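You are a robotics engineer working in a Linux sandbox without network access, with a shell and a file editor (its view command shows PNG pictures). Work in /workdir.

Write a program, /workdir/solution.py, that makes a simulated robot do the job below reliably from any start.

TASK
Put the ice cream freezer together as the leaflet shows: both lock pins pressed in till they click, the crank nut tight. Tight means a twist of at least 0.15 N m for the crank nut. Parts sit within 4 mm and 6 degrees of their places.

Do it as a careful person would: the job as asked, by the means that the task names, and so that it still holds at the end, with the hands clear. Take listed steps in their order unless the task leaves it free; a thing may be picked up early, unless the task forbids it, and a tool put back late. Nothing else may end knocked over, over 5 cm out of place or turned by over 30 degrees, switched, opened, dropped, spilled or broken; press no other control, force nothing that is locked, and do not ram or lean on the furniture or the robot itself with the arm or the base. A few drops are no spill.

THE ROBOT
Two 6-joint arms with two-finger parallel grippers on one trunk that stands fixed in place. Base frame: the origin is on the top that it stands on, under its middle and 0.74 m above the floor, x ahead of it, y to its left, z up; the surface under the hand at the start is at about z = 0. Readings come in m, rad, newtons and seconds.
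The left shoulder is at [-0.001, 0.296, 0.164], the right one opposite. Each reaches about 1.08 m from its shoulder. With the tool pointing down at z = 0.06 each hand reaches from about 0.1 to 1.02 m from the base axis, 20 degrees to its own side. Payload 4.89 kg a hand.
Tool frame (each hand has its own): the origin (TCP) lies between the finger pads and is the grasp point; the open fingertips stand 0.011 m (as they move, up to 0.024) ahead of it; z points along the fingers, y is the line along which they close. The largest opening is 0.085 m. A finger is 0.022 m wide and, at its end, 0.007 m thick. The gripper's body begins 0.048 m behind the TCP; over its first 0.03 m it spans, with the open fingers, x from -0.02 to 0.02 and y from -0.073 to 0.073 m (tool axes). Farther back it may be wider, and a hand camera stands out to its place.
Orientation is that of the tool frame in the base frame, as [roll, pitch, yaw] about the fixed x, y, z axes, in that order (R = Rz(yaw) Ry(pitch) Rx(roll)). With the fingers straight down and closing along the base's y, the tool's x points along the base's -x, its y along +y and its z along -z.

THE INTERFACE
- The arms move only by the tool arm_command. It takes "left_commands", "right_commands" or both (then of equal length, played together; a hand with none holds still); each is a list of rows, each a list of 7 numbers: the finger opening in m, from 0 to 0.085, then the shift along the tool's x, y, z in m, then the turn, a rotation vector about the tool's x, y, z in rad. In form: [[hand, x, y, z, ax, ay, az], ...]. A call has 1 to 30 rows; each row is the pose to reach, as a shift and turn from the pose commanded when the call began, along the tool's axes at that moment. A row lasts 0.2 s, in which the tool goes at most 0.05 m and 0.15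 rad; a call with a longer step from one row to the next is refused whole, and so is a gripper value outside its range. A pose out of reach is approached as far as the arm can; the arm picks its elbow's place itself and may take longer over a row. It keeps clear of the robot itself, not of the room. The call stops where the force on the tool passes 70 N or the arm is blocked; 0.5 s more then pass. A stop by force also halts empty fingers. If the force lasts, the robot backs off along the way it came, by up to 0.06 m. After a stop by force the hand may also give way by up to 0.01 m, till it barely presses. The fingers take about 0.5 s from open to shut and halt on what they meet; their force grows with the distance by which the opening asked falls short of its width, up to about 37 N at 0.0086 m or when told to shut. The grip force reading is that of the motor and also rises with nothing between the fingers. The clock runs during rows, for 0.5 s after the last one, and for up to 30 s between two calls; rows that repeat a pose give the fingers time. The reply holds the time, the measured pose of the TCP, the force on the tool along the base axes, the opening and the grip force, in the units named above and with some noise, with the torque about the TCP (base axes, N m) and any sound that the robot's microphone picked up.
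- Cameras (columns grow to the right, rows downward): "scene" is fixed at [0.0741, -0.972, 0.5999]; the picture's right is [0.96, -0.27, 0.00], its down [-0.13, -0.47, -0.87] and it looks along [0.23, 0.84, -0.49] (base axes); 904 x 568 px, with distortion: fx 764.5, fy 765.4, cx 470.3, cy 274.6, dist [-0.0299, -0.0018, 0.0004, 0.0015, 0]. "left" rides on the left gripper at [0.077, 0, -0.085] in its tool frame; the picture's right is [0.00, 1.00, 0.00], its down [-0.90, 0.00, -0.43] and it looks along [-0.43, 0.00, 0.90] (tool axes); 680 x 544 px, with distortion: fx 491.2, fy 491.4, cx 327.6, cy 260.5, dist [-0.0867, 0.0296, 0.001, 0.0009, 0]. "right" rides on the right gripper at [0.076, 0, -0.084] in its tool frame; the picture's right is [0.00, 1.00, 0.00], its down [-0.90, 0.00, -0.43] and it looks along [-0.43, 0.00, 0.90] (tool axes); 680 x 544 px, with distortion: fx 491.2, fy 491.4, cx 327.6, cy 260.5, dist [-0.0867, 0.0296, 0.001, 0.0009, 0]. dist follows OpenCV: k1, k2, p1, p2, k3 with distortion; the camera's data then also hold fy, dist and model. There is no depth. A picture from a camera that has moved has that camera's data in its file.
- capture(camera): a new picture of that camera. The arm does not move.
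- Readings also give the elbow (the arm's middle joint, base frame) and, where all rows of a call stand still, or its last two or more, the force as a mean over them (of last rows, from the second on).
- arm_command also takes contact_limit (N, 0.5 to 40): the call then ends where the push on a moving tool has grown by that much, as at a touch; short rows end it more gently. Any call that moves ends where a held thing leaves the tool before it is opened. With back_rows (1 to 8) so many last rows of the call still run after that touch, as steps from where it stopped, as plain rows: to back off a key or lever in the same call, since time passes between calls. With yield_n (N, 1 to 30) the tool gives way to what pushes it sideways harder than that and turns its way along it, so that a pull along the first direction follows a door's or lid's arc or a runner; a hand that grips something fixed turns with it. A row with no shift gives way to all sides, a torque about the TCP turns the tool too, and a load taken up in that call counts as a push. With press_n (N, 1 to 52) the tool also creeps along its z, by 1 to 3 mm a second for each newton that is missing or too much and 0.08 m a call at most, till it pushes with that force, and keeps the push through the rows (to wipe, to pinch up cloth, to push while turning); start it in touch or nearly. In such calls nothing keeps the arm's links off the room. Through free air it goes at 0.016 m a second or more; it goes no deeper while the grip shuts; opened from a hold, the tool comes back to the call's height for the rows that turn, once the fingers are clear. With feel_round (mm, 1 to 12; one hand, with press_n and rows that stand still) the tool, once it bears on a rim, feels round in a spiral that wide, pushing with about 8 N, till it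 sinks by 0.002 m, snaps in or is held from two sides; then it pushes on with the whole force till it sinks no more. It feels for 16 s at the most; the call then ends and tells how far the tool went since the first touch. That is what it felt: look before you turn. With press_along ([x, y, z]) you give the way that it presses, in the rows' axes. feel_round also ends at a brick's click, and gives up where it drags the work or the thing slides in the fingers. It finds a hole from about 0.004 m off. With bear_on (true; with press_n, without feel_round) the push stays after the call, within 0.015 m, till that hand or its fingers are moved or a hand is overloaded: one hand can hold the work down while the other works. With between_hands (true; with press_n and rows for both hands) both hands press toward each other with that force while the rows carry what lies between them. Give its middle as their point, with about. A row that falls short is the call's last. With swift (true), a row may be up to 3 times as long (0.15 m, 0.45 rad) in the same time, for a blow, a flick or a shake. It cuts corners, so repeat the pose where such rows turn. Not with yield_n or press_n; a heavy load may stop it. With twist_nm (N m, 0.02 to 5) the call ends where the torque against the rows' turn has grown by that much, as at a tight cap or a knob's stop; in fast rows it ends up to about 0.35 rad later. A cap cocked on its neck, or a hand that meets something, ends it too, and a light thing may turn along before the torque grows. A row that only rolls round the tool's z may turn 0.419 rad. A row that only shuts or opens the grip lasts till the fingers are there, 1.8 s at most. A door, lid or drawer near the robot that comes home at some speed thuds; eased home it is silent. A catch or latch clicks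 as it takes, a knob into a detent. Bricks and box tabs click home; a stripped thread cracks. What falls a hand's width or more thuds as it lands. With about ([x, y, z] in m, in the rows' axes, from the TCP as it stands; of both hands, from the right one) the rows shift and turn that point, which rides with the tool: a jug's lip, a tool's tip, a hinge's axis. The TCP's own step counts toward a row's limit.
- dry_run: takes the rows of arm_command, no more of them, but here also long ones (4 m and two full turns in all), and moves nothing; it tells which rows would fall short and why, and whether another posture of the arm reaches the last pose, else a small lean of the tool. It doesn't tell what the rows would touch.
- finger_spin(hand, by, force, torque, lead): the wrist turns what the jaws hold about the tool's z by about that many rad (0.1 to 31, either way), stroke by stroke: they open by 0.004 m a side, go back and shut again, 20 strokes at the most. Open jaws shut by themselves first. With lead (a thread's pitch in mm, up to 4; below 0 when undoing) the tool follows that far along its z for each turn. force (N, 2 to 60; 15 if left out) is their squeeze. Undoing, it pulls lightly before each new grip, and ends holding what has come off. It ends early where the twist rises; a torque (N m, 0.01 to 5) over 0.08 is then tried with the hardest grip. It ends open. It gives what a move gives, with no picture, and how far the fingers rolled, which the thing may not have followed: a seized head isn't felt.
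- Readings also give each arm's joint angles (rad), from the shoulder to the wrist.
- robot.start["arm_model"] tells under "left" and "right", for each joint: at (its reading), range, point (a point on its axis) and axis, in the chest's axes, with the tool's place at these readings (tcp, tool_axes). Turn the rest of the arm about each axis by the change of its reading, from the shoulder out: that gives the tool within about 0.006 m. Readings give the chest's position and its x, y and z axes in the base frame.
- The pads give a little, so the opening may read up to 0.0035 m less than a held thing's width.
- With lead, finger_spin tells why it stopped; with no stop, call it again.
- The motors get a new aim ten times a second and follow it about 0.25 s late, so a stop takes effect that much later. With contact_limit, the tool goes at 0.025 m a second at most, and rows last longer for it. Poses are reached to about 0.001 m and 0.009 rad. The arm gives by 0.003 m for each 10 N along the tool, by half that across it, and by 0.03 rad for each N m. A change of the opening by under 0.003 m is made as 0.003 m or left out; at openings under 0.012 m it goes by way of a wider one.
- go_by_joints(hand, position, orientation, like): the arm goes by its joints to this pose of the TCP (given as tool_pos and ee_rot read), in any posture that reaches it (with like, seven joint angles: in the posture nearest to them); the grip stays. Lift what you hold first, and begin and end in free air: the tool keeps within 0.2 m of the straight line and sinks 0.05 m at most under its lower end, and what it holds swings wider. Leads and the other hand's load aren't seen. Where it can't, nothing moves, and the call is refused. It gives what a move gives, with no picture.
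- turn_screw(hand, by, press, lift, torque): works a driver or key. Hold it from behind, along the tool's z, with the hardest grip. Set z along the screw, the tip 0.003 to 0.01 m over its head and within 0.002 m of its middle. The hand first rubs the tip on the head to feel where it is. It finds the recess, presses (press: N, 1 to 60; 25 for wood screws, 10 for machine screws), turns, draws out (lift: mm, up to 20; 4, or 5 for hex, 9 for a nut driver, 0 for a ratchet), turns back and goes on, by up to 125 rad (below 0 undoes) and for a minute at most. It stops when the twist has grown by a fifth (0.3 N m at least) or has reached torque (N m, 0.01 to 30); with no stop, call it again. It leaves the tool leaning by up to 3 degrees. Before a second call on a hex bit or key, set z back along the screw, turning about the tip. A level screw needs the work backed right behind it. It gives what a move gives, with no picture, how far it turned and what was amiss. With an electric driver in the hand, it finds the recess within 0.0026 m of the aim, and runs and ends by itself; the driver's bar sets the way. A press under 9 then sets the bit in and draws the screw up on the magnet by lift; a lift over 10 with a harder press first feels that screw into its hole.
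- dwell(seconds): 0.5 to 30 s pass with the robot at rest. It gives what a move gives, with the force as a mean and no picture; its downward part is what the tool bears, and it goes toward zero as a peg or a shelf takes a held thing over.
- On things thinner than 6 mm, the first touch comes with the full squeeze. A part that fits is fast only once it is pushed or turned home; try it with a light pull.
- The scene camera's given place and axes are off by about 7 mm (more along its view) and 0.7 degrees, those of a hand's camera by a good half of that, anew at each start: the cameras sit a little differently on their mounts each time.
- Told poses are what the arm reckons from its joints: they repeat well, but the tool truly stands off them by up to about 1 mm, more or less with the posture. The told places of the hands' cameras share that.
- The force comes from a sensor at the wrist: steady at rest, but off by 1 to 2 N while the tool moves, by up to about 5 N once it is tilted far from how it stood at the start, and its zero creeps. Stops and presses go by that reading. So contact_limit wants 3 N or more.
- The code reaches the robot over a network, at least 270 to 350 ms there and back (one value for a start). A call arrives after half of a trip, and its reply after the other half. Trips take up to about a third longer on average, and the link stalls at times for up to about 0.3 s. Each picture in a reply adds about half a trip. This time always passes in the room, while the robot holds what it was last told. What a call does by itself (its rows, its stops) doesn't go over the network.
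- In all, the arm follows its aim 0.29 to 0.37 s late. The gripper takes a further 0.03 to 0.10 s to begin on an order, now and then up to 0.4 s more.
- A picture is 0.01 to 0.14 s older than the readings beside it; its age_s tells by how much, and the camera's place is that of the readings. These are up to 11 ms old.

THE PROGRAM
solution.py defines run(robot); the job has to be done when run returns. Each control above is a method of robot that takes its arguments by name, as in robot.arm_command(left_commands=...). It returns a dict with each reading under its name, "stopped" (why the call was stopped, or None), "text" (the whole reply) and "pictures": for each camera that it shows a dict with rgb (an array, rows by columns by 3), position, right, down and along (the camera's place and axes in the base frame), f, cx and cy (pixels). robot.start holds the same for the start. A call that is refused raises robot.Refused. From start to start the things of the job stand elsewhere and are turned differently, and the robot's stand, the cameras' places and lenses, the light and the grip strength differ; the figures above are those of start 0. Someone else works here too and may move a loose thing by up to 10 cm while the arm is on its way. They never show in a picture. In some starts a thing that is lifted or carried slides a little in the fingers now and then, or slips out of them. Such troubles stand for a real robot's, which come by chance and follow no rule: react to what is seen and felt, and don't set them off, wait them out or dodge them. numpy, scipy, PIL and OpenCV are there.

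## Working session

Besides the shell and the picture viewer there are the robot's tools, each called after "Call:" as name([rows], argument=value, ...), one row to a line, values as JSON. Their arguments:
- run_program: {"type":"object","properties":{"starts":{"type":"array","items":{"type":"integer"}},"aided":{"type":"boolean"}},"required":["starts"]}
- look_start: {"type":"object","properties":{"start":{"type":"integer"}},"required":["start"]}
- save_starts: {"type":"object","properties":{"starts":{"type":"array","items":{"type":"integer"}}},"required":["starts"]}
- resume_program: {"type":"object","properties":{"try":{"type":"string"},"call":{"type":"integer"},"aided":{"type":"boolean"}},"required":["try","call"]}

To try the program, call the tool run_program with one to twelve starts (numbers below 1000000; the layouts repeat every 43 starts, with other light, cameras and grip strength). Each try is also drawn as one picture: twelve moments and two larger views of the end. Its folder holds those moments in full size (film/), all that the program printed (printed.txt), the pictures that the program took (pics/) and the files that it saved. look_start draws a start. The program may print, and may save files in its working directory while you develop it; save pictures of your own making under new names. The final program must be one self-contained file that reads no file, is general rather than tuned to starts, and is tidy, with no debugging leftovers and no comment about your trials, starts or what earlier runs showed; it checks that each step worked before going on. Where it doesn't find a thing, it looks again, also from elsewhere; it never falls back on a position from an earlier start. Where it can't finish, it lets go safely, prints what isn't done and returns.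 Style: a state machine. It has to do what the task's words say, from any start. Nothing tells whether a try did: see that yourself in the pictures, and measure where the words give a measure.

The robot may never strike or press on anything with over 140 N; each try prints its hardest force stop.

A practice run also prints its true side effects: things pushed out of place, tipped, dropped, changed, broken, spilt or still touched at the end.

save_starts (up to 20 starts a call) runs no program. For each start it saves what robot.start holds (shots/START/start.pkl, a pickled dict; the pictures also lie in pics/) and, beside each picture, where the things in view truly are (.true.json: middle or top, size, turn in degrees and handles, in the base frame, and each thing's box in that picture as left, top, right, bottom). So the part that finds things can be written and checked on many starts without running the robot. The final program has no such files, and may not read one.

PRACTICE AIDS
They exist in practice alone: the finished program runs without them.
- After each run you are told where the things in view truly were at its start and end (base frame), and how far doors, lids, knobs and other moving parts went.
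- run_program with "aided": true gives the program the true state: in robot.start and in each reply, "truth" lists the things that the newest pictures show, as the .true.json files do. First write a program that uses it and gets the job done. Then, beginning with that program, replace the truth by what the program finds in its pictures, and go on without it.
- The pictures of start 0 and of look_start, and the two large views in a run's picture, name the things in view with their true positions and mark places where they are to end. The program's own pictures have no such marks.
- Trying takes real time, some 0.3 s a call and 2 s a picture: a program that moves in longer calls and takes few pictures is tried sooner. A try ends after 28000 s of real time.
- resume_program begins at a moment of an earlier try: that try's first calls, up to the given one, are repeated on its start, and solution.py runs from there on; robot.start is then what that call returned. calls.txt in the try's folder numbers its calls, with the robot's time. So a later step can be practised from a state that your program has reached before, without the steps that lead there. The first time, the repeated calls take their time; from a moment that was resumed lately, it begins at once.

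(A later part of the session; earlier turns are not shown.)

View /workdir/dev/v.png

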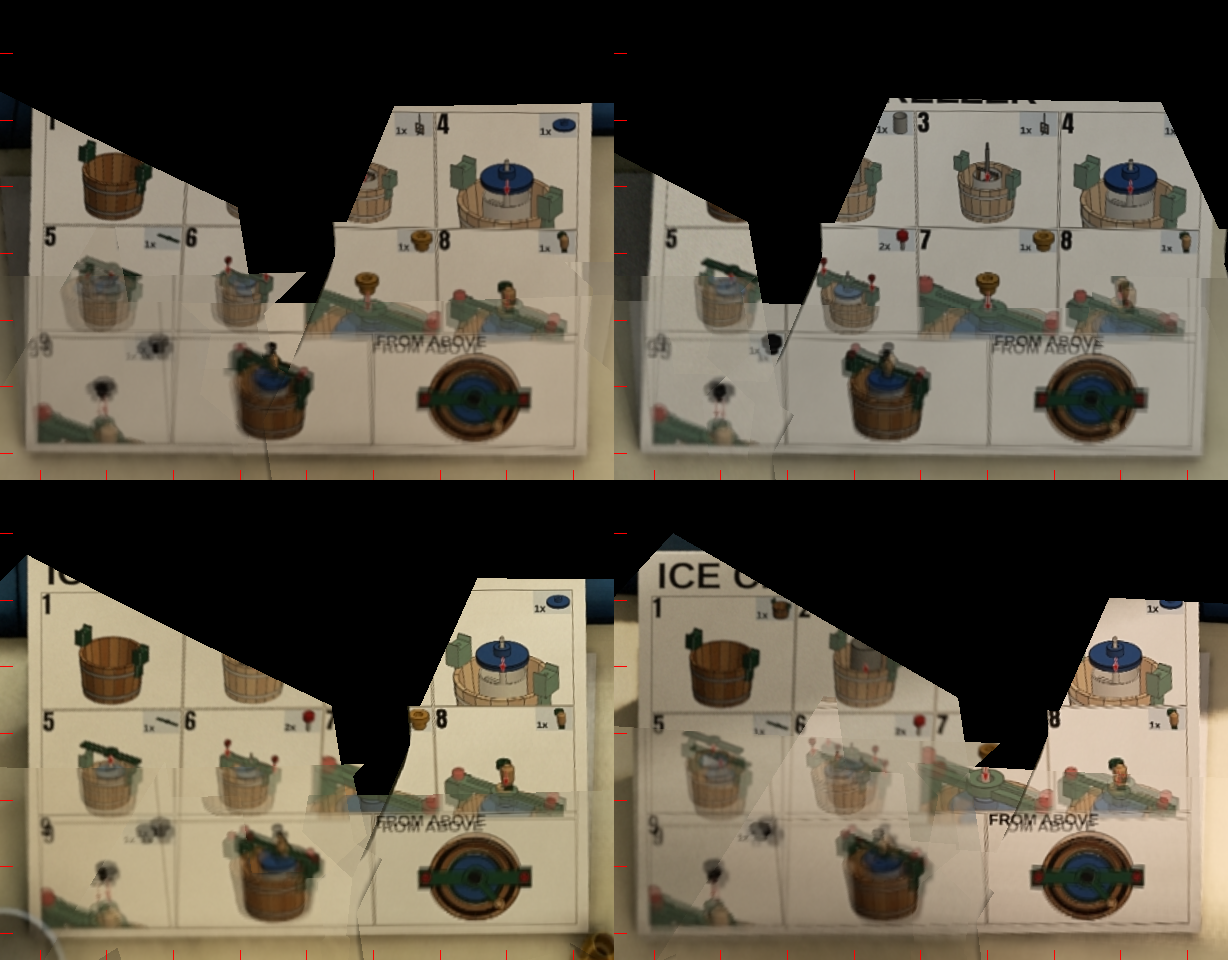

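```bash
cd /workdir && ls && wc -l src/* dev/*.py | tail -60 && cat src/a_geometry.py src/b_parts.py
```

```text
__pycache__
build.sh
dev
pics
runs
shots
solution.py
src
start0
   210 src/a_geometry.py
   212 src/b_parts.py
   168 src/c_arm.py
   237 src/d_motion.py
   159 src/e_vision.py
   128 src/f_search.py
   265 src/g_plan.py
   509 src/h_job.py
    17 dev/around.py
    46 dev/ba.py
    31 dev/base.py
    16 dev/cal.py
    36 dev/collect.py
    36 dev/data.py
    70 dev/debug.py
    90 dev/explore008.py
    23 dev/fake.py
    65 dev/fing.py
    35 dev/geo.py
     9 dev/grid.py
    29 dev/kin.py
    22 dev/leaf.py
     4 dev/lib.py
    23 dev/looks.py
    38 dev/m_all.py
     8 dev/m_dasher.py
    25 dev/probe.py
    33 dev/probe_an.py
    19 dev/probe_an2.py
    47 dev/shape.py
    11 dev/sheet.py
    31 dev/t_plan.py
    16 dev/t_search.py
    17 dev/t_survey.py
    18 dev/truth.py
    37 dev/x1.py
    14 dev/x10.py
    11 dev/x11.py
    10 dev/x12.py
    11 dev/x13.py
    13 dev/x14.py
    27 dev/x2.py
    11 dev/x3.py
    22 dev/x4.py
    43 dev/x5.py
    20 dev/x6.py
    23 dev/x7.py
    18 dev/x8.py
    16 dev/x9.py
    20 dev/xh.py
  2999 total
"""Assemble the ice cream freezer with two arms and their hand cameras.

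The parts are known as simple solids with edges and colours. These models are
matched to pictures, both on the table and in the fingers, and they also serve
to keep the arms clear of everything. The job itself is the state machine in
the class Job. Lengths are in metres, except in the part models (millimetres).
"""
import copy
import itertools
from dataclasses import dataclass, field
from enum import Enum
from functools import cached_property

import cv2
import numpy as np
from scipy import ndimage
from scipy.sparse.csgraph import dijkstra
from scipy.spatial.transform import Rotation

MM = 1e-3
DEG = np.pi / 180
UP = np.array([0.0, 0.0, 1.0])


class Trouble(Exception):
    """A step did not go as it should."""


class NoWay(Trouble):
    """An arm cannot get to where it should."""


class Lost(Trouble):
    """A thing is not where it should be."""


# --------------------------------------------------------------------- frames

def frame(position=(0, 0, 0), turn=(0, 0, 0)):
    """A 4 x 4 pose from a position and a rotation vector."""
    pose = np.eye(4)
    pose[:3, :3] = cv2.Rodrigues(np.array(turn, float))[0]
    pose[:3, 3] = position
    return pose


def shift(x=0.0, y=0.0, z=0.0):
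    return frame((x, y, z))


def yawed(angle):
    return frame(turn=(0, 0, angle))


def pitched(angle):
    return frame(turn=(0, angle, 0))


def inverse(pose):
    return np.linalg.inv(pose)


def mapped(pose, points):
    """Points given in a frame, as seen from outside it."""
    return np.asarray(points) @ pose[:3, :3].T + pose[:3, 3]


def turn_of(pose):
    return Rotation.from_matrix(pose[:3, :3]).as_rotvec()


def heading(pose):
    """The turn of a pose about the vertical, read from its y axis."""
    return np.arctan2(-pose[0, 1], pose[1, 1])


def lean(pose):
    """The angle between a pose's z axis and the vertical."""
    return np.arccos(np.clip(pose[2, 2], -1, 1))


def wrapped(angle, period=2 * np.pi):
    return (angle + period / 2) % period - period / 2


def unit(vectors):
    return vectors / np.maximum(np.linalg.norm(vectors, axis=-1, keepdims=True), 1e-12)


def ramp(value, zero, one):
    return np.clip((value - zero) / (one - zero), 0, 1)


def blend(first, last, share):
    """The pose a share of the way along the straight line between two poses."""
    step = inverse(first) @ last
    return first @ frame(step[:3, 3] * share, turn_of(step) * share)


HAND_DOWN = pitched(np.pi)


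# --------------------------------------------------------------------- solids

@dataclass(eq=False)
class Solid:
    """A box with these half sizes or, with a hole radius, a ring about its z axis."""
    pose: np.ndarray
    half: np.ndarray
    hole: float = None

    def placed(self, pose):
        return Solid(pose @ self.pose, self.half, self.hole)

    def local(self, points):
        return (points - self.pose[:3, 3]) @ self.pose[:3, :3]

    def distance(self, points):
        """Signed distance of points from the surface."""
        p = self.local(points)
        if self.hole is None:
            excess = np.abs(p) - self.half
        else:
            radius = np.hypot(p[:, 0], p[:, 1])
            across = radius - self.half[0]
            if self.hole:
                across = np.maximum(across, self.hole - radius)
            excess = np.stack([across, np.abs(p[:, 2]) - self.half[2]], 1)
        return np.linalg.norm(np.maximum(excess, 0), axis=1) + np.minimum(excess.max(1), 0)

    def hides(self, eye, points):
        """Which points the solid hides from the eye; grazing rays pass."""
        start = self.local(eye)
        way = self.local(points) - start
        way[np.abs(way) < 1e-9] = 1e-9
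        half = self.half - 0.3 * MM
        ends = np.stack([(-half - start) / way, (half - start) / way])
        near = np.maximum(ends.min(0).max(1), 0)
        far = np.minimum(ends.max(0).min(1), 1 - 1.2 * MM / np.linalg.norm(way, axis=1))
        if self.hole is None:
            return near < far
        closest = -(way[:, :2] @ start[:2]) / (way[:, :2] ** 2).sum(1)
        least, first, last = (np.linalg.norm(start[:2] + way[:, :2] * t[:, None], axis=1)
                              for t in (np.clip(closest, near, far), near, far))
        return (near < far) & (least < half[0]) & (np.maximum(first, last) > self.hole + 0.3 * MM)

    def skin(self, step):
        """Points on the surface, about a step apart."""
        x, y, z = (np.linspace(-h, h, int(np.ceil(2 * h / step)) + 1) for h in self.half)
        if self.hole is None:
            points = np.stack(np.meshgrid(x, y, z), -1).reshape(-1, 3)
            points = points[(np.abs(points) > self.half - 1e-9).any(1)]
        else:
            angles = np.linspace(0, 2 * np.pi, max(12, 3 * len(x)), endpoint=False)
            points = np.array([(self.half[0] * np.cos(a), self.half[0] * np.sin(a), h)
                               for a in angles for h in z])
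        return mapped(self.pose, points)


def box(x0, x1, y0, y1, z0, z1):
    """A box between these bounds (mm)."""
    low, high = np.array([x0, y0, z0]) * MM, np.array([x1, y1, z1]) * MM
    return Solid(frame((low + high) / 2), np.abs(high - low) / 2)


def ring(radius, z0, z1, hole=0, x=0):
    """An upright cylinder, perhaps with a bore (mm)."""
    return Solid(shift(x * MM, 0, (z0 + z1) / 2 * MM),
                 np.array([radius, radius, (z1 - z0) / 2]) * MM, hole * MM)


def rod(start, end, radius):
    """A cylinder between two points (m)."""
    start, end = np.asarray(start, float), np.asarray(end, float)
    way = unit(end - start)
    axis = np.cross(UP, way) + (1e-9, 0, 0)
    pose = frame((start + end) / 2, unit(axis) * np.arccos(np.clip(way[2], -1, 1)))
    return Solid(pose, np.array([radius, radius, np.linalg.norm(end - start) / 2]), 0.0)


def placed(solids, pose):
    return [solid.placed(pose) for solid in solids]


def gaps(solids, points, horizon=0.12):
    """Distance of each point from the nearest solid, as far as the horizon."""
    flat = points.reshape(-1, 3)
    result = np.full(len(flat), horizon)
    low, high = flat.min(0) - horizon, flat.max(0) + horizon
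    for solid in solids:
        middle, reach = solid.pose[:3, 3], np.abs(solid.pose[:3, :3]) @ solid.half
        if (middle + reach > low).all() and (middle - reach < high).all():
            near = np.flatnonzero((np.abs(flat - middle) < reach + horizon).all(1))
            result[near] = np.minimum(result[near], solid.distance(flat[near]))
    return result.reshape(points.shape[:-1])


def hidden(solids, eye, points):
    """Which points lie behind any of the solids, seen from the eye."""
    result = np.zeros(len(points), bool)
    sight = unit(points - eye)
    for solid in solids:
        way = solid.pose[:3, 3] - eye
        spare = way @ way - solid.half @ solid.half
        near = np.flatnonzero(~result & (sight @ way > (np.sqrt(spare) if spare > 0 else -np.inf)))
        if len(near):
            result[near] = solid.hides(eye, points[near])
    return result


# ---------------------------------------------------------------- part models

def circle(radius, z, count, x=0, y=0):
    """Points and tangents of a level circle (mm)."""
    angles = (np.arange(count) + 0.5) * 2 * np.pi / count
    cos, sin, zero = np.cos(angles), np.sin(angles), np.zeros(count)
    points = np.stack([x + radius * cos, y + radius * sin, z + zero], 1)
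    return points * MM, np.stack([-sin, cos, zero], 1)


def line(start, end, count):
    """Points and tangents of a straight edge (mm)."""
    start, end = np.array(start, float), np.array(end, float)
    shares = (np.arange(count)[:, None] + 0.5) / count
    return (start + (end - start) * shares) * MM, np.tile(unit(end - start), (count, 1))


def fourfold(start, end, count):
    """A straight edge with its mirror images in x and y."""
    signs = [np.array([x, y, 1]) for x in (1, -1) for y in (1, -1)]
    return [line(sign * start, sign * end, count) for sign in signs]


def lobes(z, count):
    """The outline of the nut's knob with its eight lobes."""
    def at(angles):
        radius = 14.4 - 0.52 * np.cos(8 * angles)
        return np.stack([radius * np.cos(angles), radius * np.sin(angles), z + 0 * angles], 1) * MM
    angles = (np.arange(count) + 0.5) * 2 * np.pi / count
    return at(angles), unit(at(angles + 0.01) - at(angles - 0.01))


def silhouette(bar, eye, rounding=0.8 * MM):
    """Points and tangents of the outline that an unturned box with rounded edges shows to the eye."""
    middle, half = bar.pose[:3, 3], bar.half - rounding
    points, tangents = [np.empty((0, 3))], [np.empty((0, 3))]
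    for axis, signs in itertools.product(range(3), itertools.product((1, -1), repeat=2)):
        outward, tangent = np.insert(signs, axis, 0), np.eye(3)[axis]
        sight = eye - middle - outward * half
        if np.delete(sight * outward, axis).prod() < 0:
            normal = unit(np.cross(tangent, sight))
            count = int(np.sqrt(half[axis] / MM) * 1.3)
            along = (2 * np.arange(count)[:, None] + 1 - count) / count * half[axis] * tangent
            points.append(middle + outward * half + np.sign(normal @ outward) * rounding * normal + along)
            tangents.append(np.tile(tangent, (count, 1)))
    return np.vstack(points), np.vstack(tangents)


def spots(*curves):
    return np.vstack([points for points, _ in curves])


@dataclass(eq=False)
class Model:
    """What a kind of thing looks like, in its own frame with z up from its foot."""
    name: str
    solids: list
    edges: list                                  # sharp edges
    colours: dict                                # points that show each colour
    flanks: list = field(default_factory=list)   # round walls: x, r0, z0, r1, z1, count
    bars: list = field(default_factory=list)     # boxes with rounded edges
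    period: float = 2 * np.pi                    # its symmetry about z; 0 if round
    rests: tuple = ((0, 0),)                     # ways to lie: lean (degrees), height (mm)

    @cached_property
    def radius(self):
        return np.linalg.norm(self.outline(UP)[0][:, :2], axis=1).max()

    @staticmethod
    def resting(tilt, height):
        return shift(z=height * MM) @ pitched(tilt * DEG)

    def outline(self, eye):
        """Points and tangents of the edges, with the outlines of flanks and bars as seen from the eye."""
        curves = self.edges + [silhouette(bar, eye) for bar in self.bars]
        for x, r0, z0, r1, z1, count in self.flanks:
            dx, dy, dz = eye / MM - (x, 0, z0)
            cosine = (r0 + (r1 - r0) / (z1 - z0) * dz) / max(np.hypot(dx, dy), 1e-6)
            if abs(cosine) < 0.9:
                for angle in np.arctan2(dy, dx) + np.arccos(cosine) * np.array([1, -1]):
                    cos, sin = np.cos(angle), np.sin(angle)
                    curves.append(line((x + r0 * cos, r0 * sin, z0),
                                       (x + r1 * cos, r1 * sin, z1), count))
        return np.vstack([c[0] for c in curves]), np.vstack([c[1] for c in curves])


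TUB = Model(
    'tub',
    solids=[ring(83, 0, 16), ring(86, 16, 55, 74), ring(90, 55, 100, 78), ring(93.2, 100, 134.8, 82)]
    + [part for s in (1, -1) for part in (
        box(86 * s, 113.8 * s, -21, 21, 132, 175.7), box(88 * s, 99 * s, -12, 12, 85, 132),
        box(86 * s, 114 * s, 17, 21.7, 176, 186.4), box(86 * s, 114 * s, -21.7, -17, 176, 186.4))],
    edges=[circle(93.2, 134.8, 48), circle(83.7, 134.8, 48), circle(4.5, 175.7, 16, 100),
           circle(4.5, 175.7, 16, -100), *fourfold((113.8, 1, 175.7), (113.8, 15, 175.7), 4),
           *fourfold((86, 1, 175.7), (86, 15, 175.7), 4), *fourfold((88, 21.7, 186.4), (112, 21.7, 186.4), 6)],
    colours={'wood': spots(circle(88.5, 135, 28))[[1, 2, 3, 5, 8, 10, 11, 12, 15, 16, 17, 19, 22, 24, 25, 26]],
             'green': spots(*fourfold((90, 10, 176), (110, 10, 176), 3))},
    period=np.pi)

CAN = Model(
    'cream can',
    solids=[ring(45.9, 0, 4), ring(45.9, 4, 128, 42.7)],
    edges=[circle(45.9, 128, 48), circle(42.7, 128, 48)],
    flanks=[(0, 45.9, 10, 45.9, 120, 8)],
    colours={'edged': spots(circle(44.5, 128, 24)), 'not edged': spots(circle(28, 128, 8), circle(62, 128, 8))},
    period=0)

BLADES = [box(-41, 41, -3.3, 3.3, 0, 9.8), box(-3.3, 3.3, -40.8, 40.8, 0, 9.8),
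          box(-1.9, 1.9, -27.7, 27.7, 28.5, 37.5), box(-1.9, 1.9, -27.7, 27.7, 60.5, 69.8),
          box(29, 41, -3.2, 3.2, 9, 91.5), box(-41, -29, -3.2, 3.2, 9, 91.5), box(-39.7, 39.7, -2.6, 2.6, 92.3, 99.7)]

DASHER = Model(
    'dasher',
    solids=[ring(5.9, 0, 184.6), ring(3.9, 184.6, 207.7)] + BLADES,
    edges=[circle(3, 207.7, 16), circle(5.3, 184.6, 12)],
    flanks=[(0, 5.9, 104, 5.9, 182, 14), (0, 3.9, 187, 3.9, 206, 8)],
    bars=BLADES,
    colours={'edged': spots(line((0, 0, 100), (0, 0, 205), 6), line((-40, 0, 96), (40, 0, 96), 6),
                            line((0, -28, 66), (0, 28, 66), 4), line((0, -41, 7), (0, 41, 7), 4)),
             'not edged': spots(circle(30, 190, 8), circle(68, 50, 8))},
    period=np.pi)

LID = Model(
    'lid',
    solids=[ring(49.9, 0, 8, 47), ring(49.9, 8, 12, 6.6), ring(15.7, 12, 29.9, 6.6)],
    edges=[circle(49.9, 12, 48), circle(49.9, 0, 48), circle(15.7, 29.9, 32), circle(6.6, 29.9, 24)],
    flanks=[(0, 15.8, 13, 15.8, 29, 4)],
    colours={'blue': spots(circle(42, 12, 16), circle(11, 30, 4)), 'not blue': spots(circle(62, 12, 12))},
    period=0)

BRIDGE = Model(
    'bridge',
    solids=[box(20, 114, -16, 16, 0, 11.9), box(-114, -20, -16, 16, 0, 11.9), ring(24.9, 0, 17.4, 10.5),
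            box(24, 80, -3, 3, 12, 17), box(-80, -24, -3, 3, 12, 17)],
    edges=[*fourfold((28, 15.9, 11.9), (112, 15.9, 11.9), 10), *fourfold((28, 15.9, 0), (112, 15.9, 0), 6),
           *fourfold((113.9, 1, 11.9), (113.9, 15, 11.9), 4), circle(24.9, 17.4, 32), circle(10.5, 17.4, 24),
           circle(5.2, 11.9, 16, 100), circle(5.2, 11.9, 16, -100)],
    colours={'green': spots(*fourfold((25, 10, 12), (112, 10, 12), 5), circle(19, 18, 8))},
    period=np.pi)

PIN = Model(
    'lock pin',
    solids=[ring(2.1, -25, -21), ring(4, -21, 0), ring(8.9, 0, 2.7), ring(10.9, 2.7, 15.2), ring(7, 15.2, 19.5)],
    edges=[circle(6.4, 19.4, 20), circle(10.9, 15.2, 28), circle(10.9, 2.7, 28), circle(8.9, -0.1, 20),
           circle(2.1, -25.1, 8)],
    flanks=[(0, 10.9, 3.5, 10.9, 14.5, 6), (0, 4, -20, 4, -1, 10), (0, 10.9, 15.2, 6.4, 19.4, 3)],
    colours={'red': spots(circle(6, 5, 4), circle(6, 14, 4))},
    period=0, rests=((90, 11),))

BUSH = Model(
    'bush',
    solids=[ring(9.6, 0, 14.4, 6.4), ring(14.9, 14.4, 23, 6.4)],
    edges=[circle(14.5, 23, 36), circle(6.4, 23, 24), circle(14.9, 14.4, 36), circle(9.1, 0, 24),
           circle(6.4, 0, 24)],
    flanks=[(0, 14.9, 15, 14.9, 22, 5), (0, 9.6, 2, 9.6, 13.5, 5)],
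    colours={'brass': spots(circle(10, 15, 12)), 'not brass': spots(circle(28, 15, 12))},
    period=0, rests=((0, 0), (180, 23), (69, 8.7), (90, 15)))

LEVER = box(10, 85, -7.8, 7.8, 0.3, 8.3)

CRANK = Model(
    'crank',
    solids=[ring(12.6, 0, 14.1, 4.2), LEVER, ring(11.6, 8, 45, x=75), ring(7.5, 45, 52, x=75)],
    edges=[circle(12.6, 14.1, 36), circle(12.6, 0, 24), circle(4.2, 14.1, 20), circle(7, 52, 16, 75)],
    flanks=[(0, 12.6, 1, 12.6, 13, 4), (75, 11.4, 20, 11.8, 42, 4)],
    bars=[LEVER],
    colours={'green': spots(circle(9, 12, 6), line((15, 0, 6), (55, 0, 6), 6)),
             'not green': spots(circle(4, 45, 4, 75), circle(4, 8, 2, -22))})

NUT = Model(
    'crank nut',
    solids=[ring(8.7, 0, 12.9), ring(14.1, 12.9, 22), ring(7, 22, 24)],
    edges=[lobes(22, 64), lobes(12.9, 64), circle(8.7, 0, 20)],
    flanks=[(0, 8.7, 1, 8.7, 10, 3)],
    colours={'dark': spots(circle(8, 17, 8)), 'not dark': spots(circle(26, 17, 12))},
    period=np.pi / 4)

HOLDER = Model(
    'pin holder',
    solids=[box(-90, 90, -25, 25, 0, 30)],
    edges=[*fourfold((2, 25, 30), (88, 25, 30), 8), *fourfold((90, 2, 30), (90, 23, 30), 4),
           *fourfold((2, 25, 0), (88, 25, 0), 4), circle(5.5, 30, 16)],
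    colours={'brown': spots(*fourfold((0, 19, 30), (95, 19, 30), 5))},
    period=np.pi)


def on_panel(across, up):
    """A point of the leaflet's slanted face, from its lower edge's middle (mm)."""
    return across, -95 + up * np.cos(55 * DEG), 3 + up * np.sin(55 * DEG)


LEAFLET = Model(
    'leaflet',
    solids=[box(-210, 210, 0, 320, -8, 0).placed(frame(np.array(on_panel(0, 0)) * MM, (55 * DEG, 0, 0))),
            box(-210, 210, -60, 97, 0, 4), box(-150, 150, 20, 97, 0, 150)],
    edges=[line(on_panel(-205, 0), on_panel(205, 0), 30),
           *(line(on_panel(x, 5), on_panel(x, 315), 20) for x in (-210, 210)),
           *(line(on_panel(-195, up), on_panel(195, up), 20) for up in (95, 186)),
           *(line(on_panel(x, 100), on_panel(x, 265), 10) for x in (-103, 0, 103))],
    colours={'edged': MM * np.array([on_panel(*place) for place in (
                 (-25, 45), (127, 45), (-152, 45), (-52, 120), (50, 120), (152, 120), (-53, 215), (52, 215),
                 *((across, 4) for across in range(-180, 181, 60)))]),
             'not edged': MM * np.array([on_panel(*place) for place in (
                 (-80, 45), (25, 45), (70, 25), (185, 25), (-15, 150), (15, 150), (-10, 215), (95, 215))])})

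FINGERS = Model(
    'open fingers',
    solids=[],
    edges=[edge for y in (-42.55, 42.55) for edge in (
        line((10.9, y * 1.035, 7.86), (10.9, y, 7.86), 4), line((8, y, 11.2), (-8, y, 11.2), 10),
        line((-10.9, y, 6), (-10.9, y, -23), 16))],
    colours={})
```

```bash
cd /workdir && cat src/c_arm.py src/d_motion.py
```

```text
# ----------------------------------------------------------------------- room

@dataclass(eq=False)
class Thing:
    model: Model
    pose: np.ndarray

    @property
    def position(self):
        return self.pose[:3, 3]

    def solids(self):
        return placed(self.model.solids, self.pose)

    def outline(self, eye):
        points, tangents = self.model.outline(mapped(inverse(self.pose), eye))
        return mapped(self.pose, points), tangents @ self.pose[:3, :3].T


def carried(before, after, pose):
    """A pose that has come along with a thing, as far as the thing's symmetry lets one tell."""
    model = before.model
    if not model.period or model.period < np.pi:
        axis = np.cross(before.pose[:3, 2], after.pose[:3, 2])
        turn = unit(axis) * np.arccos(np.clip(before.pose[:3, 2] @ after.pose[:3, 2], -1, 1))
    else:
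        turn = UP * wrapped(heading(after.pose) - heading(before.pose), model.period)
    return frame(after.position, turn) @ frame(-before.position) @ pose


def displacement(before, after):
    """How far any edge of a thing has moved."""
    points = before.outline(UP)[0]
    return np.linalg.norm(mapped(carried(before, after, np.eye(4)), points) - points, axis=1).max()


class Room:
    """Everything that the arms have to keep clear of."""
    POLE = [ring(52, 0, 42), box(-105, 72, -32, 32, 0, 107), rod((0, 0, 0.1), (-0.14, 0, 0.64), 0.019),
            box(-330, -30, -90, 90, 620, 950)]

    def __init__(self):
        self.things = []
        self.arms = []
        self.left_wall, self.front_wall = 640, 790
        self.unseen = [box(140, 790, -700, 640, 0, 70), box(285, 790, -700, 640, 0, 275),
                       box(150, 285, -100, 640, 0, 215)]

    def solids(self, without=()):
        return [solid for thing in self.things if thing not in without for solid in thing.solids()]

    def obstacles(self, without=()):
        walls = [box(-900, 1200, self.left_wall, 1200, 0, 1500),
                 box(self.front_wall, 1200, -1200, 1200, 0, 330)]
        return walls + self.unseen + self.solids(without)

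    def all_of(self, model):
        return [thing for thing in self.things if thing.model is model]


# ------------------------------------------------------------ an arm's geometry

OPEN = 0.085
PAD = 0.011
LINK_RADII = np.array([62, 60, 54, 58, 42, 42, 42, 42]) * MM
LINK_POINTS = [0, 4, 12, 4, 12, 5, 4, 5]


def fingertip(width):
    """How far the fingertips stand ahead of the TCP at an opening."""
    return 0.0109 + np.sqrt(0.057 ** 2 - (width / 2 - 0.0052) ** 2) - np.sqrt(0.057 ** 2 - 0.0373 ** 2)


def hand_balls(width):
    """Balls (x, y, z, radius) that cover the gripper and its camera, in the tool frame."""
    tip, pad, spread = fingertip(width) / MM, width / 2 / MM, width / OPEN
    joint = np.array([pad + 25.7, tip - 51])
    knuckle = np.array([55 + 7 * spread, -63 - 24 * spread])
    side = [(x, pad + y, tip - z, 0) for x in (-11, -4, 4, 11) for y in (0, 7.5) for z in (0, 7, 16, 30)]
    for x in (-1, 1):
        side += [(7 * x, pad + 8.5, tip - 13, 5), (7 * x, pad + 14, tip - 30, 7), (13 * x, *joint, 8),
                 (13 * x, *(joint + (13, -77)) / 2, 7), (20 * x, 25, -48, 0), (20 * x, 4, -48, 0),
                 (10 * x, 4, -48, 0)]
    side += [(0, *knuckle, 14), (0, *(joint + knuckle) / 2, 14), (0, 22, -74, 26), (0, 1, -48, 0)]
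    body = [(0, 0, -92, 42), (50, 0, -115, 28), (85, 0, -102, 36)]
    return np.vstack([side, np.array(side) * (1, -1, 1, 1), body]) * MM


def hand_solids(width):
    """The gripper and its camera as boxes, in the tool frame."""
    tip, pad = fingertip(width) / MM, width / 2 / MM
    return [box(-38, 38, -40, 40, -142, -78), box(-20, 20, -70, 70, -95, -48)] + [
        part for s in (1, -1) for part in (
            box(-11.3, 11.3, s * pad, s * (pad + 8), tip - 38, tip + 0.3),
            box(-14, 14, s * (pad + 5), s * (pad + 14), tip - 38, tip - 5),
            box(-14, 14, s * (pad + 5), s * (pad + 24), tip - 45, tip - 19),
            box(-21, 21, s * (pad / 2 + 4), s * (pad + 35), -52, tip - 41))]


def link_gaps(points, links, radii):
    """Distance of points (n, k, 3) from the nearest of some capsules (n, m, 2, 3)."""
    result = np.inf
    for (start, end), radius in zip(links.transpose(1, 2, 0, 3), radii):
        way, offsets = (end - start)[:, None], points - start[:, None]
        share = np.clip((offsets * way).sum(-1) / (way * way).sum(-1), 0, 1)
        result = np.minimum(result, np.linalg.norm(offsets - share[..., None] * way, axis=-1) - radius)
    return result


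class Linkage:
    """Kinematics of one arm with its elbow up, for many postures at once."""

    def __init__(self, start, name):
        model = start['arm_model'][name]
        self.side = 1 if name == 'left' else -1
        self.shoulder = np.array(model['point'][0]) + start['chest position']
        self.limits = np.delete(np.array(model['range']), 2, 0) + (0.07, -0.07)
        self.limits[2], self.limits[4] = (0.4, 2.74), (0.4, 2.7)

    def compass(self, bearing):
        """Level unit vectors: ahead along the arm, to its left, and toward its wrist's side."""
        ahead = np.stack([np.cos(bearing), np.sin(bearing), 0 * bearing], 1)
        left = np.cross(UP, ahead)
        return ahead, left, -self.side * left

    def chain(self, joints):
        """The tool poses (n, 4, 4) and the links' axes (n, 8, 2, 3) for postures (n, 6)."""
        pan, lift, bend, nod, swing, roll = np.atleast_2d(joints).T[:, :, None]
        ahead, left, inward = self.compass(-self.side * pan[:, 0])
        shoulder = self.shoulder + 0 * ahead
        elbow = shoulder + 0.007 * inward + 0.425 * (np.sin(lift) * ahead + np.cos(lift) * UP)
        first = elbow + 0.392 * (np.sin(lift + bend) * ahead + np.cos(lift + bend) * UP)
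        out = np.cos(lift + bend - nod) * ahead - np.sin(lift + bend - nod) * UP
        second = first + 0.127 * inward
        third = second + 0.1 * out
        z = np.sin(swing) * np.cross(left, out) + np.cos(swing) * inward
        x = self.side * np.sin(roll) * np.cross(z, out) - np.cos(roll) * out
        tools = np.tile(np.eye(4), (len(x), 1, 1))
        tools[:, :3] = np.stack([x, np.cross(z, x), z, third + 0.242 * z], 2)
        links = [(shoulder * (1, 1, 0), shoulder + 0.02 * UP),
                 (shoulder + 0.038 * inward, shoulder + 0.158 * inward),
                 (shoulder + 0.138 * inward, elbow + 0.131 * inward),
                 (elbow + 0.02 * inward, elbow + 0.14 * inward), (elbow, first),
                 (first - 0.013 * inward, second), (second - 0.01 * out, third),
                 (third - 0.02 * z, third + 0.12 * z)]
        return tools, np.array(links).transpose(2, 0, 1, 3)

    def solve(self, tools):
        """The postures (n, 6) for tool poses; NaN where there is none."""
        tools = np.reshape(tools, (-1, 4, 4))
        x, z = tools[:, :3, 0], tools[:, :3, 2]
        wrist = tools[:, :3, 3] - 0.242 * z - self.shoulder
        with np.errstate(invalid='ignore', divide='ignore'):
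            bearing = (np.arctan2(wrist[:, 1], wrist[:, 0])
                       + self.side * np.arcsin(0.134 / np.hypot(wrist[:, 0], wrist[:, 1])))
            ahead, left, inward = self.compass(bearing)
            swing = np.arccos((z * inward).sum(1))
            out = unit(np.cross(z, left))
            dip = np.arctan2(-out[:, 2], (out * ahead).sum(1))
            far, high = (wrist * ahead).sum(1) - 0.1 * np.cos(dip), wrist[:, 2] + 0.1 * np.sin(dip)
            bend = np.arccos((far ** 2 + high ** 2 - 0.425 ** 2 - 0.392 ** 2) / (2 * 0.425 * 0.392))
            lift = np.arctan2(far, high) - np.arctan2(0.392 * np.sin(bend), 0.425 + 0.392 * np.cos(bend))
            roll = np.arctan2(self.side * (x * np.cross(z, out)).sum(1), -(x * out).sum(1))
        joints = np.stack([-self.side * bearing, lift, bend, lift + bend - dip, swing, roll], 1)
        joints[~((joints > self.limits[:, 0]) & (joints < self.limits[:, 1])).all(1)] = np.nan
        return joints


# --------------------------------------------------------------------- motion

STIFFNESS = 2400    # N per m
TRAVEL_GAPS = np.array([0.02, 0.0])
JOINT_COSTS = np.array([0.5, 0.6, 0.45, 0.3, 0.25, 0.15])
CAMERA = frame((0.0768, 0, -0.0845), (0, -0.4457, 0)) @ yawed(np.pi / 2)
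CAMERA_BODY = box(30, 115, -32, 32, -140, -72)


def eased(rows):
    """Shares of a way worth so many rows at full speed, starting and ending gently."""
    count = int(np.ceil(rows)) + 2
    speeds = np.minimum(np.minimum(np.arange(count) + 1, count - np.arange(count)), 3)
    return np.cumsum(speeds) / speeds.sum()


def rows_between(poses, step=0.035):
    """How many rows at full speed a way through these poses is worth."""
    shifts = np.linalg.norm(np.diff(poses[:, :3, 3], axis=0), axis=1)
    cosines = ((poses[1:, :3, :3] * poses[:-1, :3, :3]).sum((1, 2)) - 1) / 2
    return max(shifts.max() / step, np.arccos(min(cosines.min(), 1)) / 0.11) * len(shifts)


def shortest_way(nodes, clear):
    """The shortest chain from the first posture to the second whose straight links are clear."""
    lengths = np.linalg.norm((nodes[:, None] - nodes) * JOINT_COSTS, axis=2)
    costs, checked = lengths + 0.15, set()
    for _ in range(200):
        before = dijkstra(costs, indices=0, return_predecessors=True)[1]
        if before[1] < 0:
            break
        path = [1]
        while path[0] != 0:
            path.insert(0, before[path[0]])
        for edge in zip(path, path[1:]):
            count = int(lengths[edge] / 0.01) + 2
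            if edge not in checked and not clear(np.linspace(*nodes[list(edge)], count)).all():
                costs[edge] = costs[edge[::-1]] = np.inf
                break
            checked.add(edge)
        else:
            return nodes[path]
    return None


class Arm:
    """One arm: where it is, what it holds, and its ways of moving with care."""

    def __init__(self, robot, name, room):
        self.robot, self.name, self.room = robot, name, room
        self.linkage = Linkage(robot.start, name)
        self.chance = np.random.default_rng(0)
        self.mount = CAMERA
        self.opening = OPEN
        self.held = self.hold = None
        self.read(robot.start)
        room.arms.append(self)

    @property
    def partner(self):
        return next(arm for arm in self.room.arms if arm is not self)

    def read(self, reply):
        self.tool = frame(reply[self.name + '_tool_pos'],
                          Rotation.from_euler('xyz', reply[self.name + '_ee_rot']).as_rotvec())
        self.joints = np.delete(reply[self.name + '_joint angles'], 2)
        self.width = reply[self.name + '_width']
        self.force = np.array(reply[self.name + '_ft_force'])
        self.torque = np.array(reply[self.name + '_torque'])
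        if self.held:
            self.held.pose = self.tool @ self.hold

    def take(self, thing):
        self.held, self.hold = thing, inverse(self.tool) @ thing.pose

    @property
    def load(self):
        """The solids of what is held, in the tool frame."""
        return placed(self.held.model.solids, self.hold) if self.held else []

    def solids(self, joints=None, camera=True):
        """The arm and its hand as solids, as it stands or in another posture."""
        tools, links = self.linkage.chain(self.joints if joints is None else joints)
        ends = unit(links[0, :, 1] - links[0, :, 0]) * LINK_RADII[:, None] * 0.9
        rods = [rod(start - end_cap, end + end_cap, radius)
                for (start, end), end_cap, radius in zip(links[0], ends, LINK_RADII)]
        return rods + placed(hand_solids(self.width) + [CAMERA_BODY] * camera,
                             self.tool if joints is None else tools[0])

    def clearances(self, joints, width, load=(), without=(), partner=None):
        """For postures, the least gaps (n, 2): to the room, and to spare from the robot itself.

        The load lists solids that ride with the tool; partner is the other arm's posture.
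        """
        result = np.full((len(joints), 2), -1.0)
        valid = ~np.isnan(joints).any(1)
        if not valid.any():
            return result
        tools, links = self.linkage.chain(joints[valid])
        balls = np.vstack([hand_balls(width)] + [
            np.pad(solid.skin(0.014), ((0, 0), (0, 1))) for solid in load])
        hand = balls[:, :3] @ tools[:, :3, :3].transpose(0, 2, 1) + tools[:, None, :3, 3]
        spine = np.concatenate([
            np.linspace(links[:, link, 0], links[:, link, 1], count, axis=1)
            for link, count in enumerate(LINK_POINTS)], 1)
        points = np.concatenate([hand, spine], 1)
        radii = np.r_[balls[:, 3], np.repeat(LINK_RADII, LINK_POINTS) + 0.008]
        table = points[..., 2] + np.minimum(5 * points[..., 2], 0.008) * (radii == 0)
        room = np.minimum(gaps(self.room.obstacles(without), points), table) - radii
        own = link_gaps(hand, links[:, :3], LINK_RADII[:3]) - balls[:, 3] - 0.04
        others = gaps(Room.POLE + self.partner.solids(partner), points) - radii - 0.015
        result[valid] = np.stack([room.min(1), np.minimum(own.min(1), others.min(1))], 1)
        return result

    def present_clearances(self, joints):
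        return self.clearances(joints, self.width, self.load, [self.held])

    def detours(self, ends):
        """Postures worth passing through on the way between two others."""
        tools = self.linkage.chain(ends)[0]
        outward = unit((tools[:, :3, 3] - self.linkage.shoulder) * (1, 1, 0))
        lifted = self.linkage.solve([frame(way * out + UP * rise) @ tool for tool, way in zip(tools, outward)
                                     for out in (0, 0.08) for rise in (0.06, 0.14, 0.24, 0.34)])
        shares = self.chance.random((50, 1))
        mixed = ends[0] + (ends[1] - ends[0]) * shares
        dip = (mixed[:, 1] + mixed[:, 2] - mixed[:, 3]) * self.chance.random(50)
        mixed[:, 0] += self.chance.normal(0, 0.3, 50)
        mixed[:, 1] = self.chance.uniform(-0.6, 0.5, 50)
        mixed[:, 2] = self.chance.uniform(1.25, 1.95, 50) - mixed[:, 1]
        mixed[:, 3] = mixed[:, 1] + mixed[:, 2] - dip
        limits = self.linkage.limits
        return np.vstack([lifted[~np.isnan(lifted).any(1)], np.clip(mixed, limits[:, 0], limits[:, 1])])

    def route(self, goal):
        """Postures from here to a goal posture that are joined by clear, straight joint moves.

        Near its ends the way may be as tight as they are; it has to widen from there.
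        """
        ends = np.array([self.joints, goal])
        places = self.linkage.chain(ends)[0][:, :3, 3]
        at_ends = self.present_clearances(ends) - 3 * MM
        for widening, enough in ((0.1, TRAVEL_GAPS), (0.02, (0.01, -0.01)), (0, (0.005, -0.02))):
            def clear(joints):
                away = np.linalg.norm(self.linkage.chain(joints)[0][:, None, :3, 3] - places, axis=2)
                needed = np.minimum((at_ends + widening * away[..., None]).min(1), enough)
                return (self.present_clearances(joints) >= needed).all(1)
            nodes = self.detours(ends)
            way = shortest_way(np.vstack([ends, nodes[clear(nodes)]]), clear)
            if way is not None:
                return way
        raise NoWay(f'the {self.name} arm finds no clear way')

    def rows(self, poses):
        steps = inverse(self.tool) @ poses
        return [[self.opening, *step[:3, 3].tolist(), *turn_of(step).tolist()] for step in steps]

    def command(self, rows, **options):
        """Play rows; the reply updates both arms."""
        reply = self.robot.arm_command(**{self.name + '_commands': rows}, **options)
        for arm in self.room.arms:
            arm.read(reply)
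        if self.held and 'left the tool' in (reply['stopped'] or ''):
            name, self.held = self.held.model.name, None
            raise Lost(f'the {name} slipped out of the fingers')
        return reply

    def follow(self, poses, **options):
        """Go through poses, a row each, if they are within reach."""
        rows = self.rows(poses)
        if 'every row is in reach' not in self.robot.dry_run(**{self.name + '_commands': rows})['text']:
            raise NoWay(f'the {self.name} arm would fall short')
        reply = self.command(rows, **options)
        if reply['stopped'] and not options:
            raise Trouble(f'the {self.name} arm was stopped: {reply["stopped"]}')
        return reply

    def travel(self, goal):
        """Go to a tool pose or a posture, round everything that is in the way."""
        joints = goal if goal.ndim == 1 else self.linkage.solve(goal)[0]
        if np.isnan(joints).any():
            raise NoWay(f'the {self.name} arm cannot reach its goal')
        if np.abs(joints - self.joints).max() < 0.02:
            return
        for node in self.route(joints)[1:]:
            rows = rows_between(self.linkage.chain(np.linspace(self.joints, node, 12))[0])
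            pieces = int(rows // 24) + 1
            for end in np.linspace(self.joints, node, pieces + 1)[1:]:
                postures = self.joints + (end - self.joints) * eased(rows / pieces)[:, None]
                self.follow(self.linkage.chain(postures)[0])

    def slide(self, goal, step=0.02, **options):
        """Go straight to a tool pose; tells whether a touch stopped it on the way."""
        rows = rows_between(np.array([self.tool, goal]), step)
        shares = eased(min(rows, 27))
        return bool(self.follow(np.array([blend(self.tool, goal, s) for s in shares]), **options)['stopped'])

    def settle(self, goal):
        """Go straight to a tool pose and make up for what is missed."""
        self.slide(goal)
        for _ in range(2):
            if np.linalg.norm((goal - self.tool)[:3, 3]) > 0.35 * MM:
                self.command(self.rows([goal] * 2))

    def grip(self, opening):
        """Open or shut the fingers and wait till they are there."""
        self.opening = float(opening)
        self.command(self.rows([self.tool] * 4))

    def roll(self, angle):
        """Turn the tool about its own axis."""
        count = int(abs(angle) / 0.35) + 1
        self.command([[self.opening, 0, 0, 0, 0, 0, angle * (row + 1) / count] for row in range(count)])

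    def relax(self):
        """Give way till the hand no longer bears down on anything."""
        for _ in range(3):
            if self.force[2] > 4:
                self.command(self.rows([shift(z=(self.force[2] - 1) / STIFFNESS) @ self.tool] * 2))

    def back_off(self, distance):
        """Draw the hand back along its fingers."""
        self.slide(self.tool @ shift(z=-distance))

    def parks(self):
        """Postures in which the arm stands drawn in and high, the handiest first."""
        postures = np.array([[pan, -0.45, 1.6, 1.15, np.pi / 2, pan / 2]
                             for pan in (-0.4, -0.15, 0.05, -1.0, -1.5, 0.5)])
        room = self.present_clearances(postures)[:, 0]
        return postures[room >= min(TRAVEL_GAPS[0], room.max())]

    def park(self):
        self.travel(self.parks()[0])

    def look(self):
        return View(self.robot.capture(camera=self.name)['pictures'][self.name], self)
```

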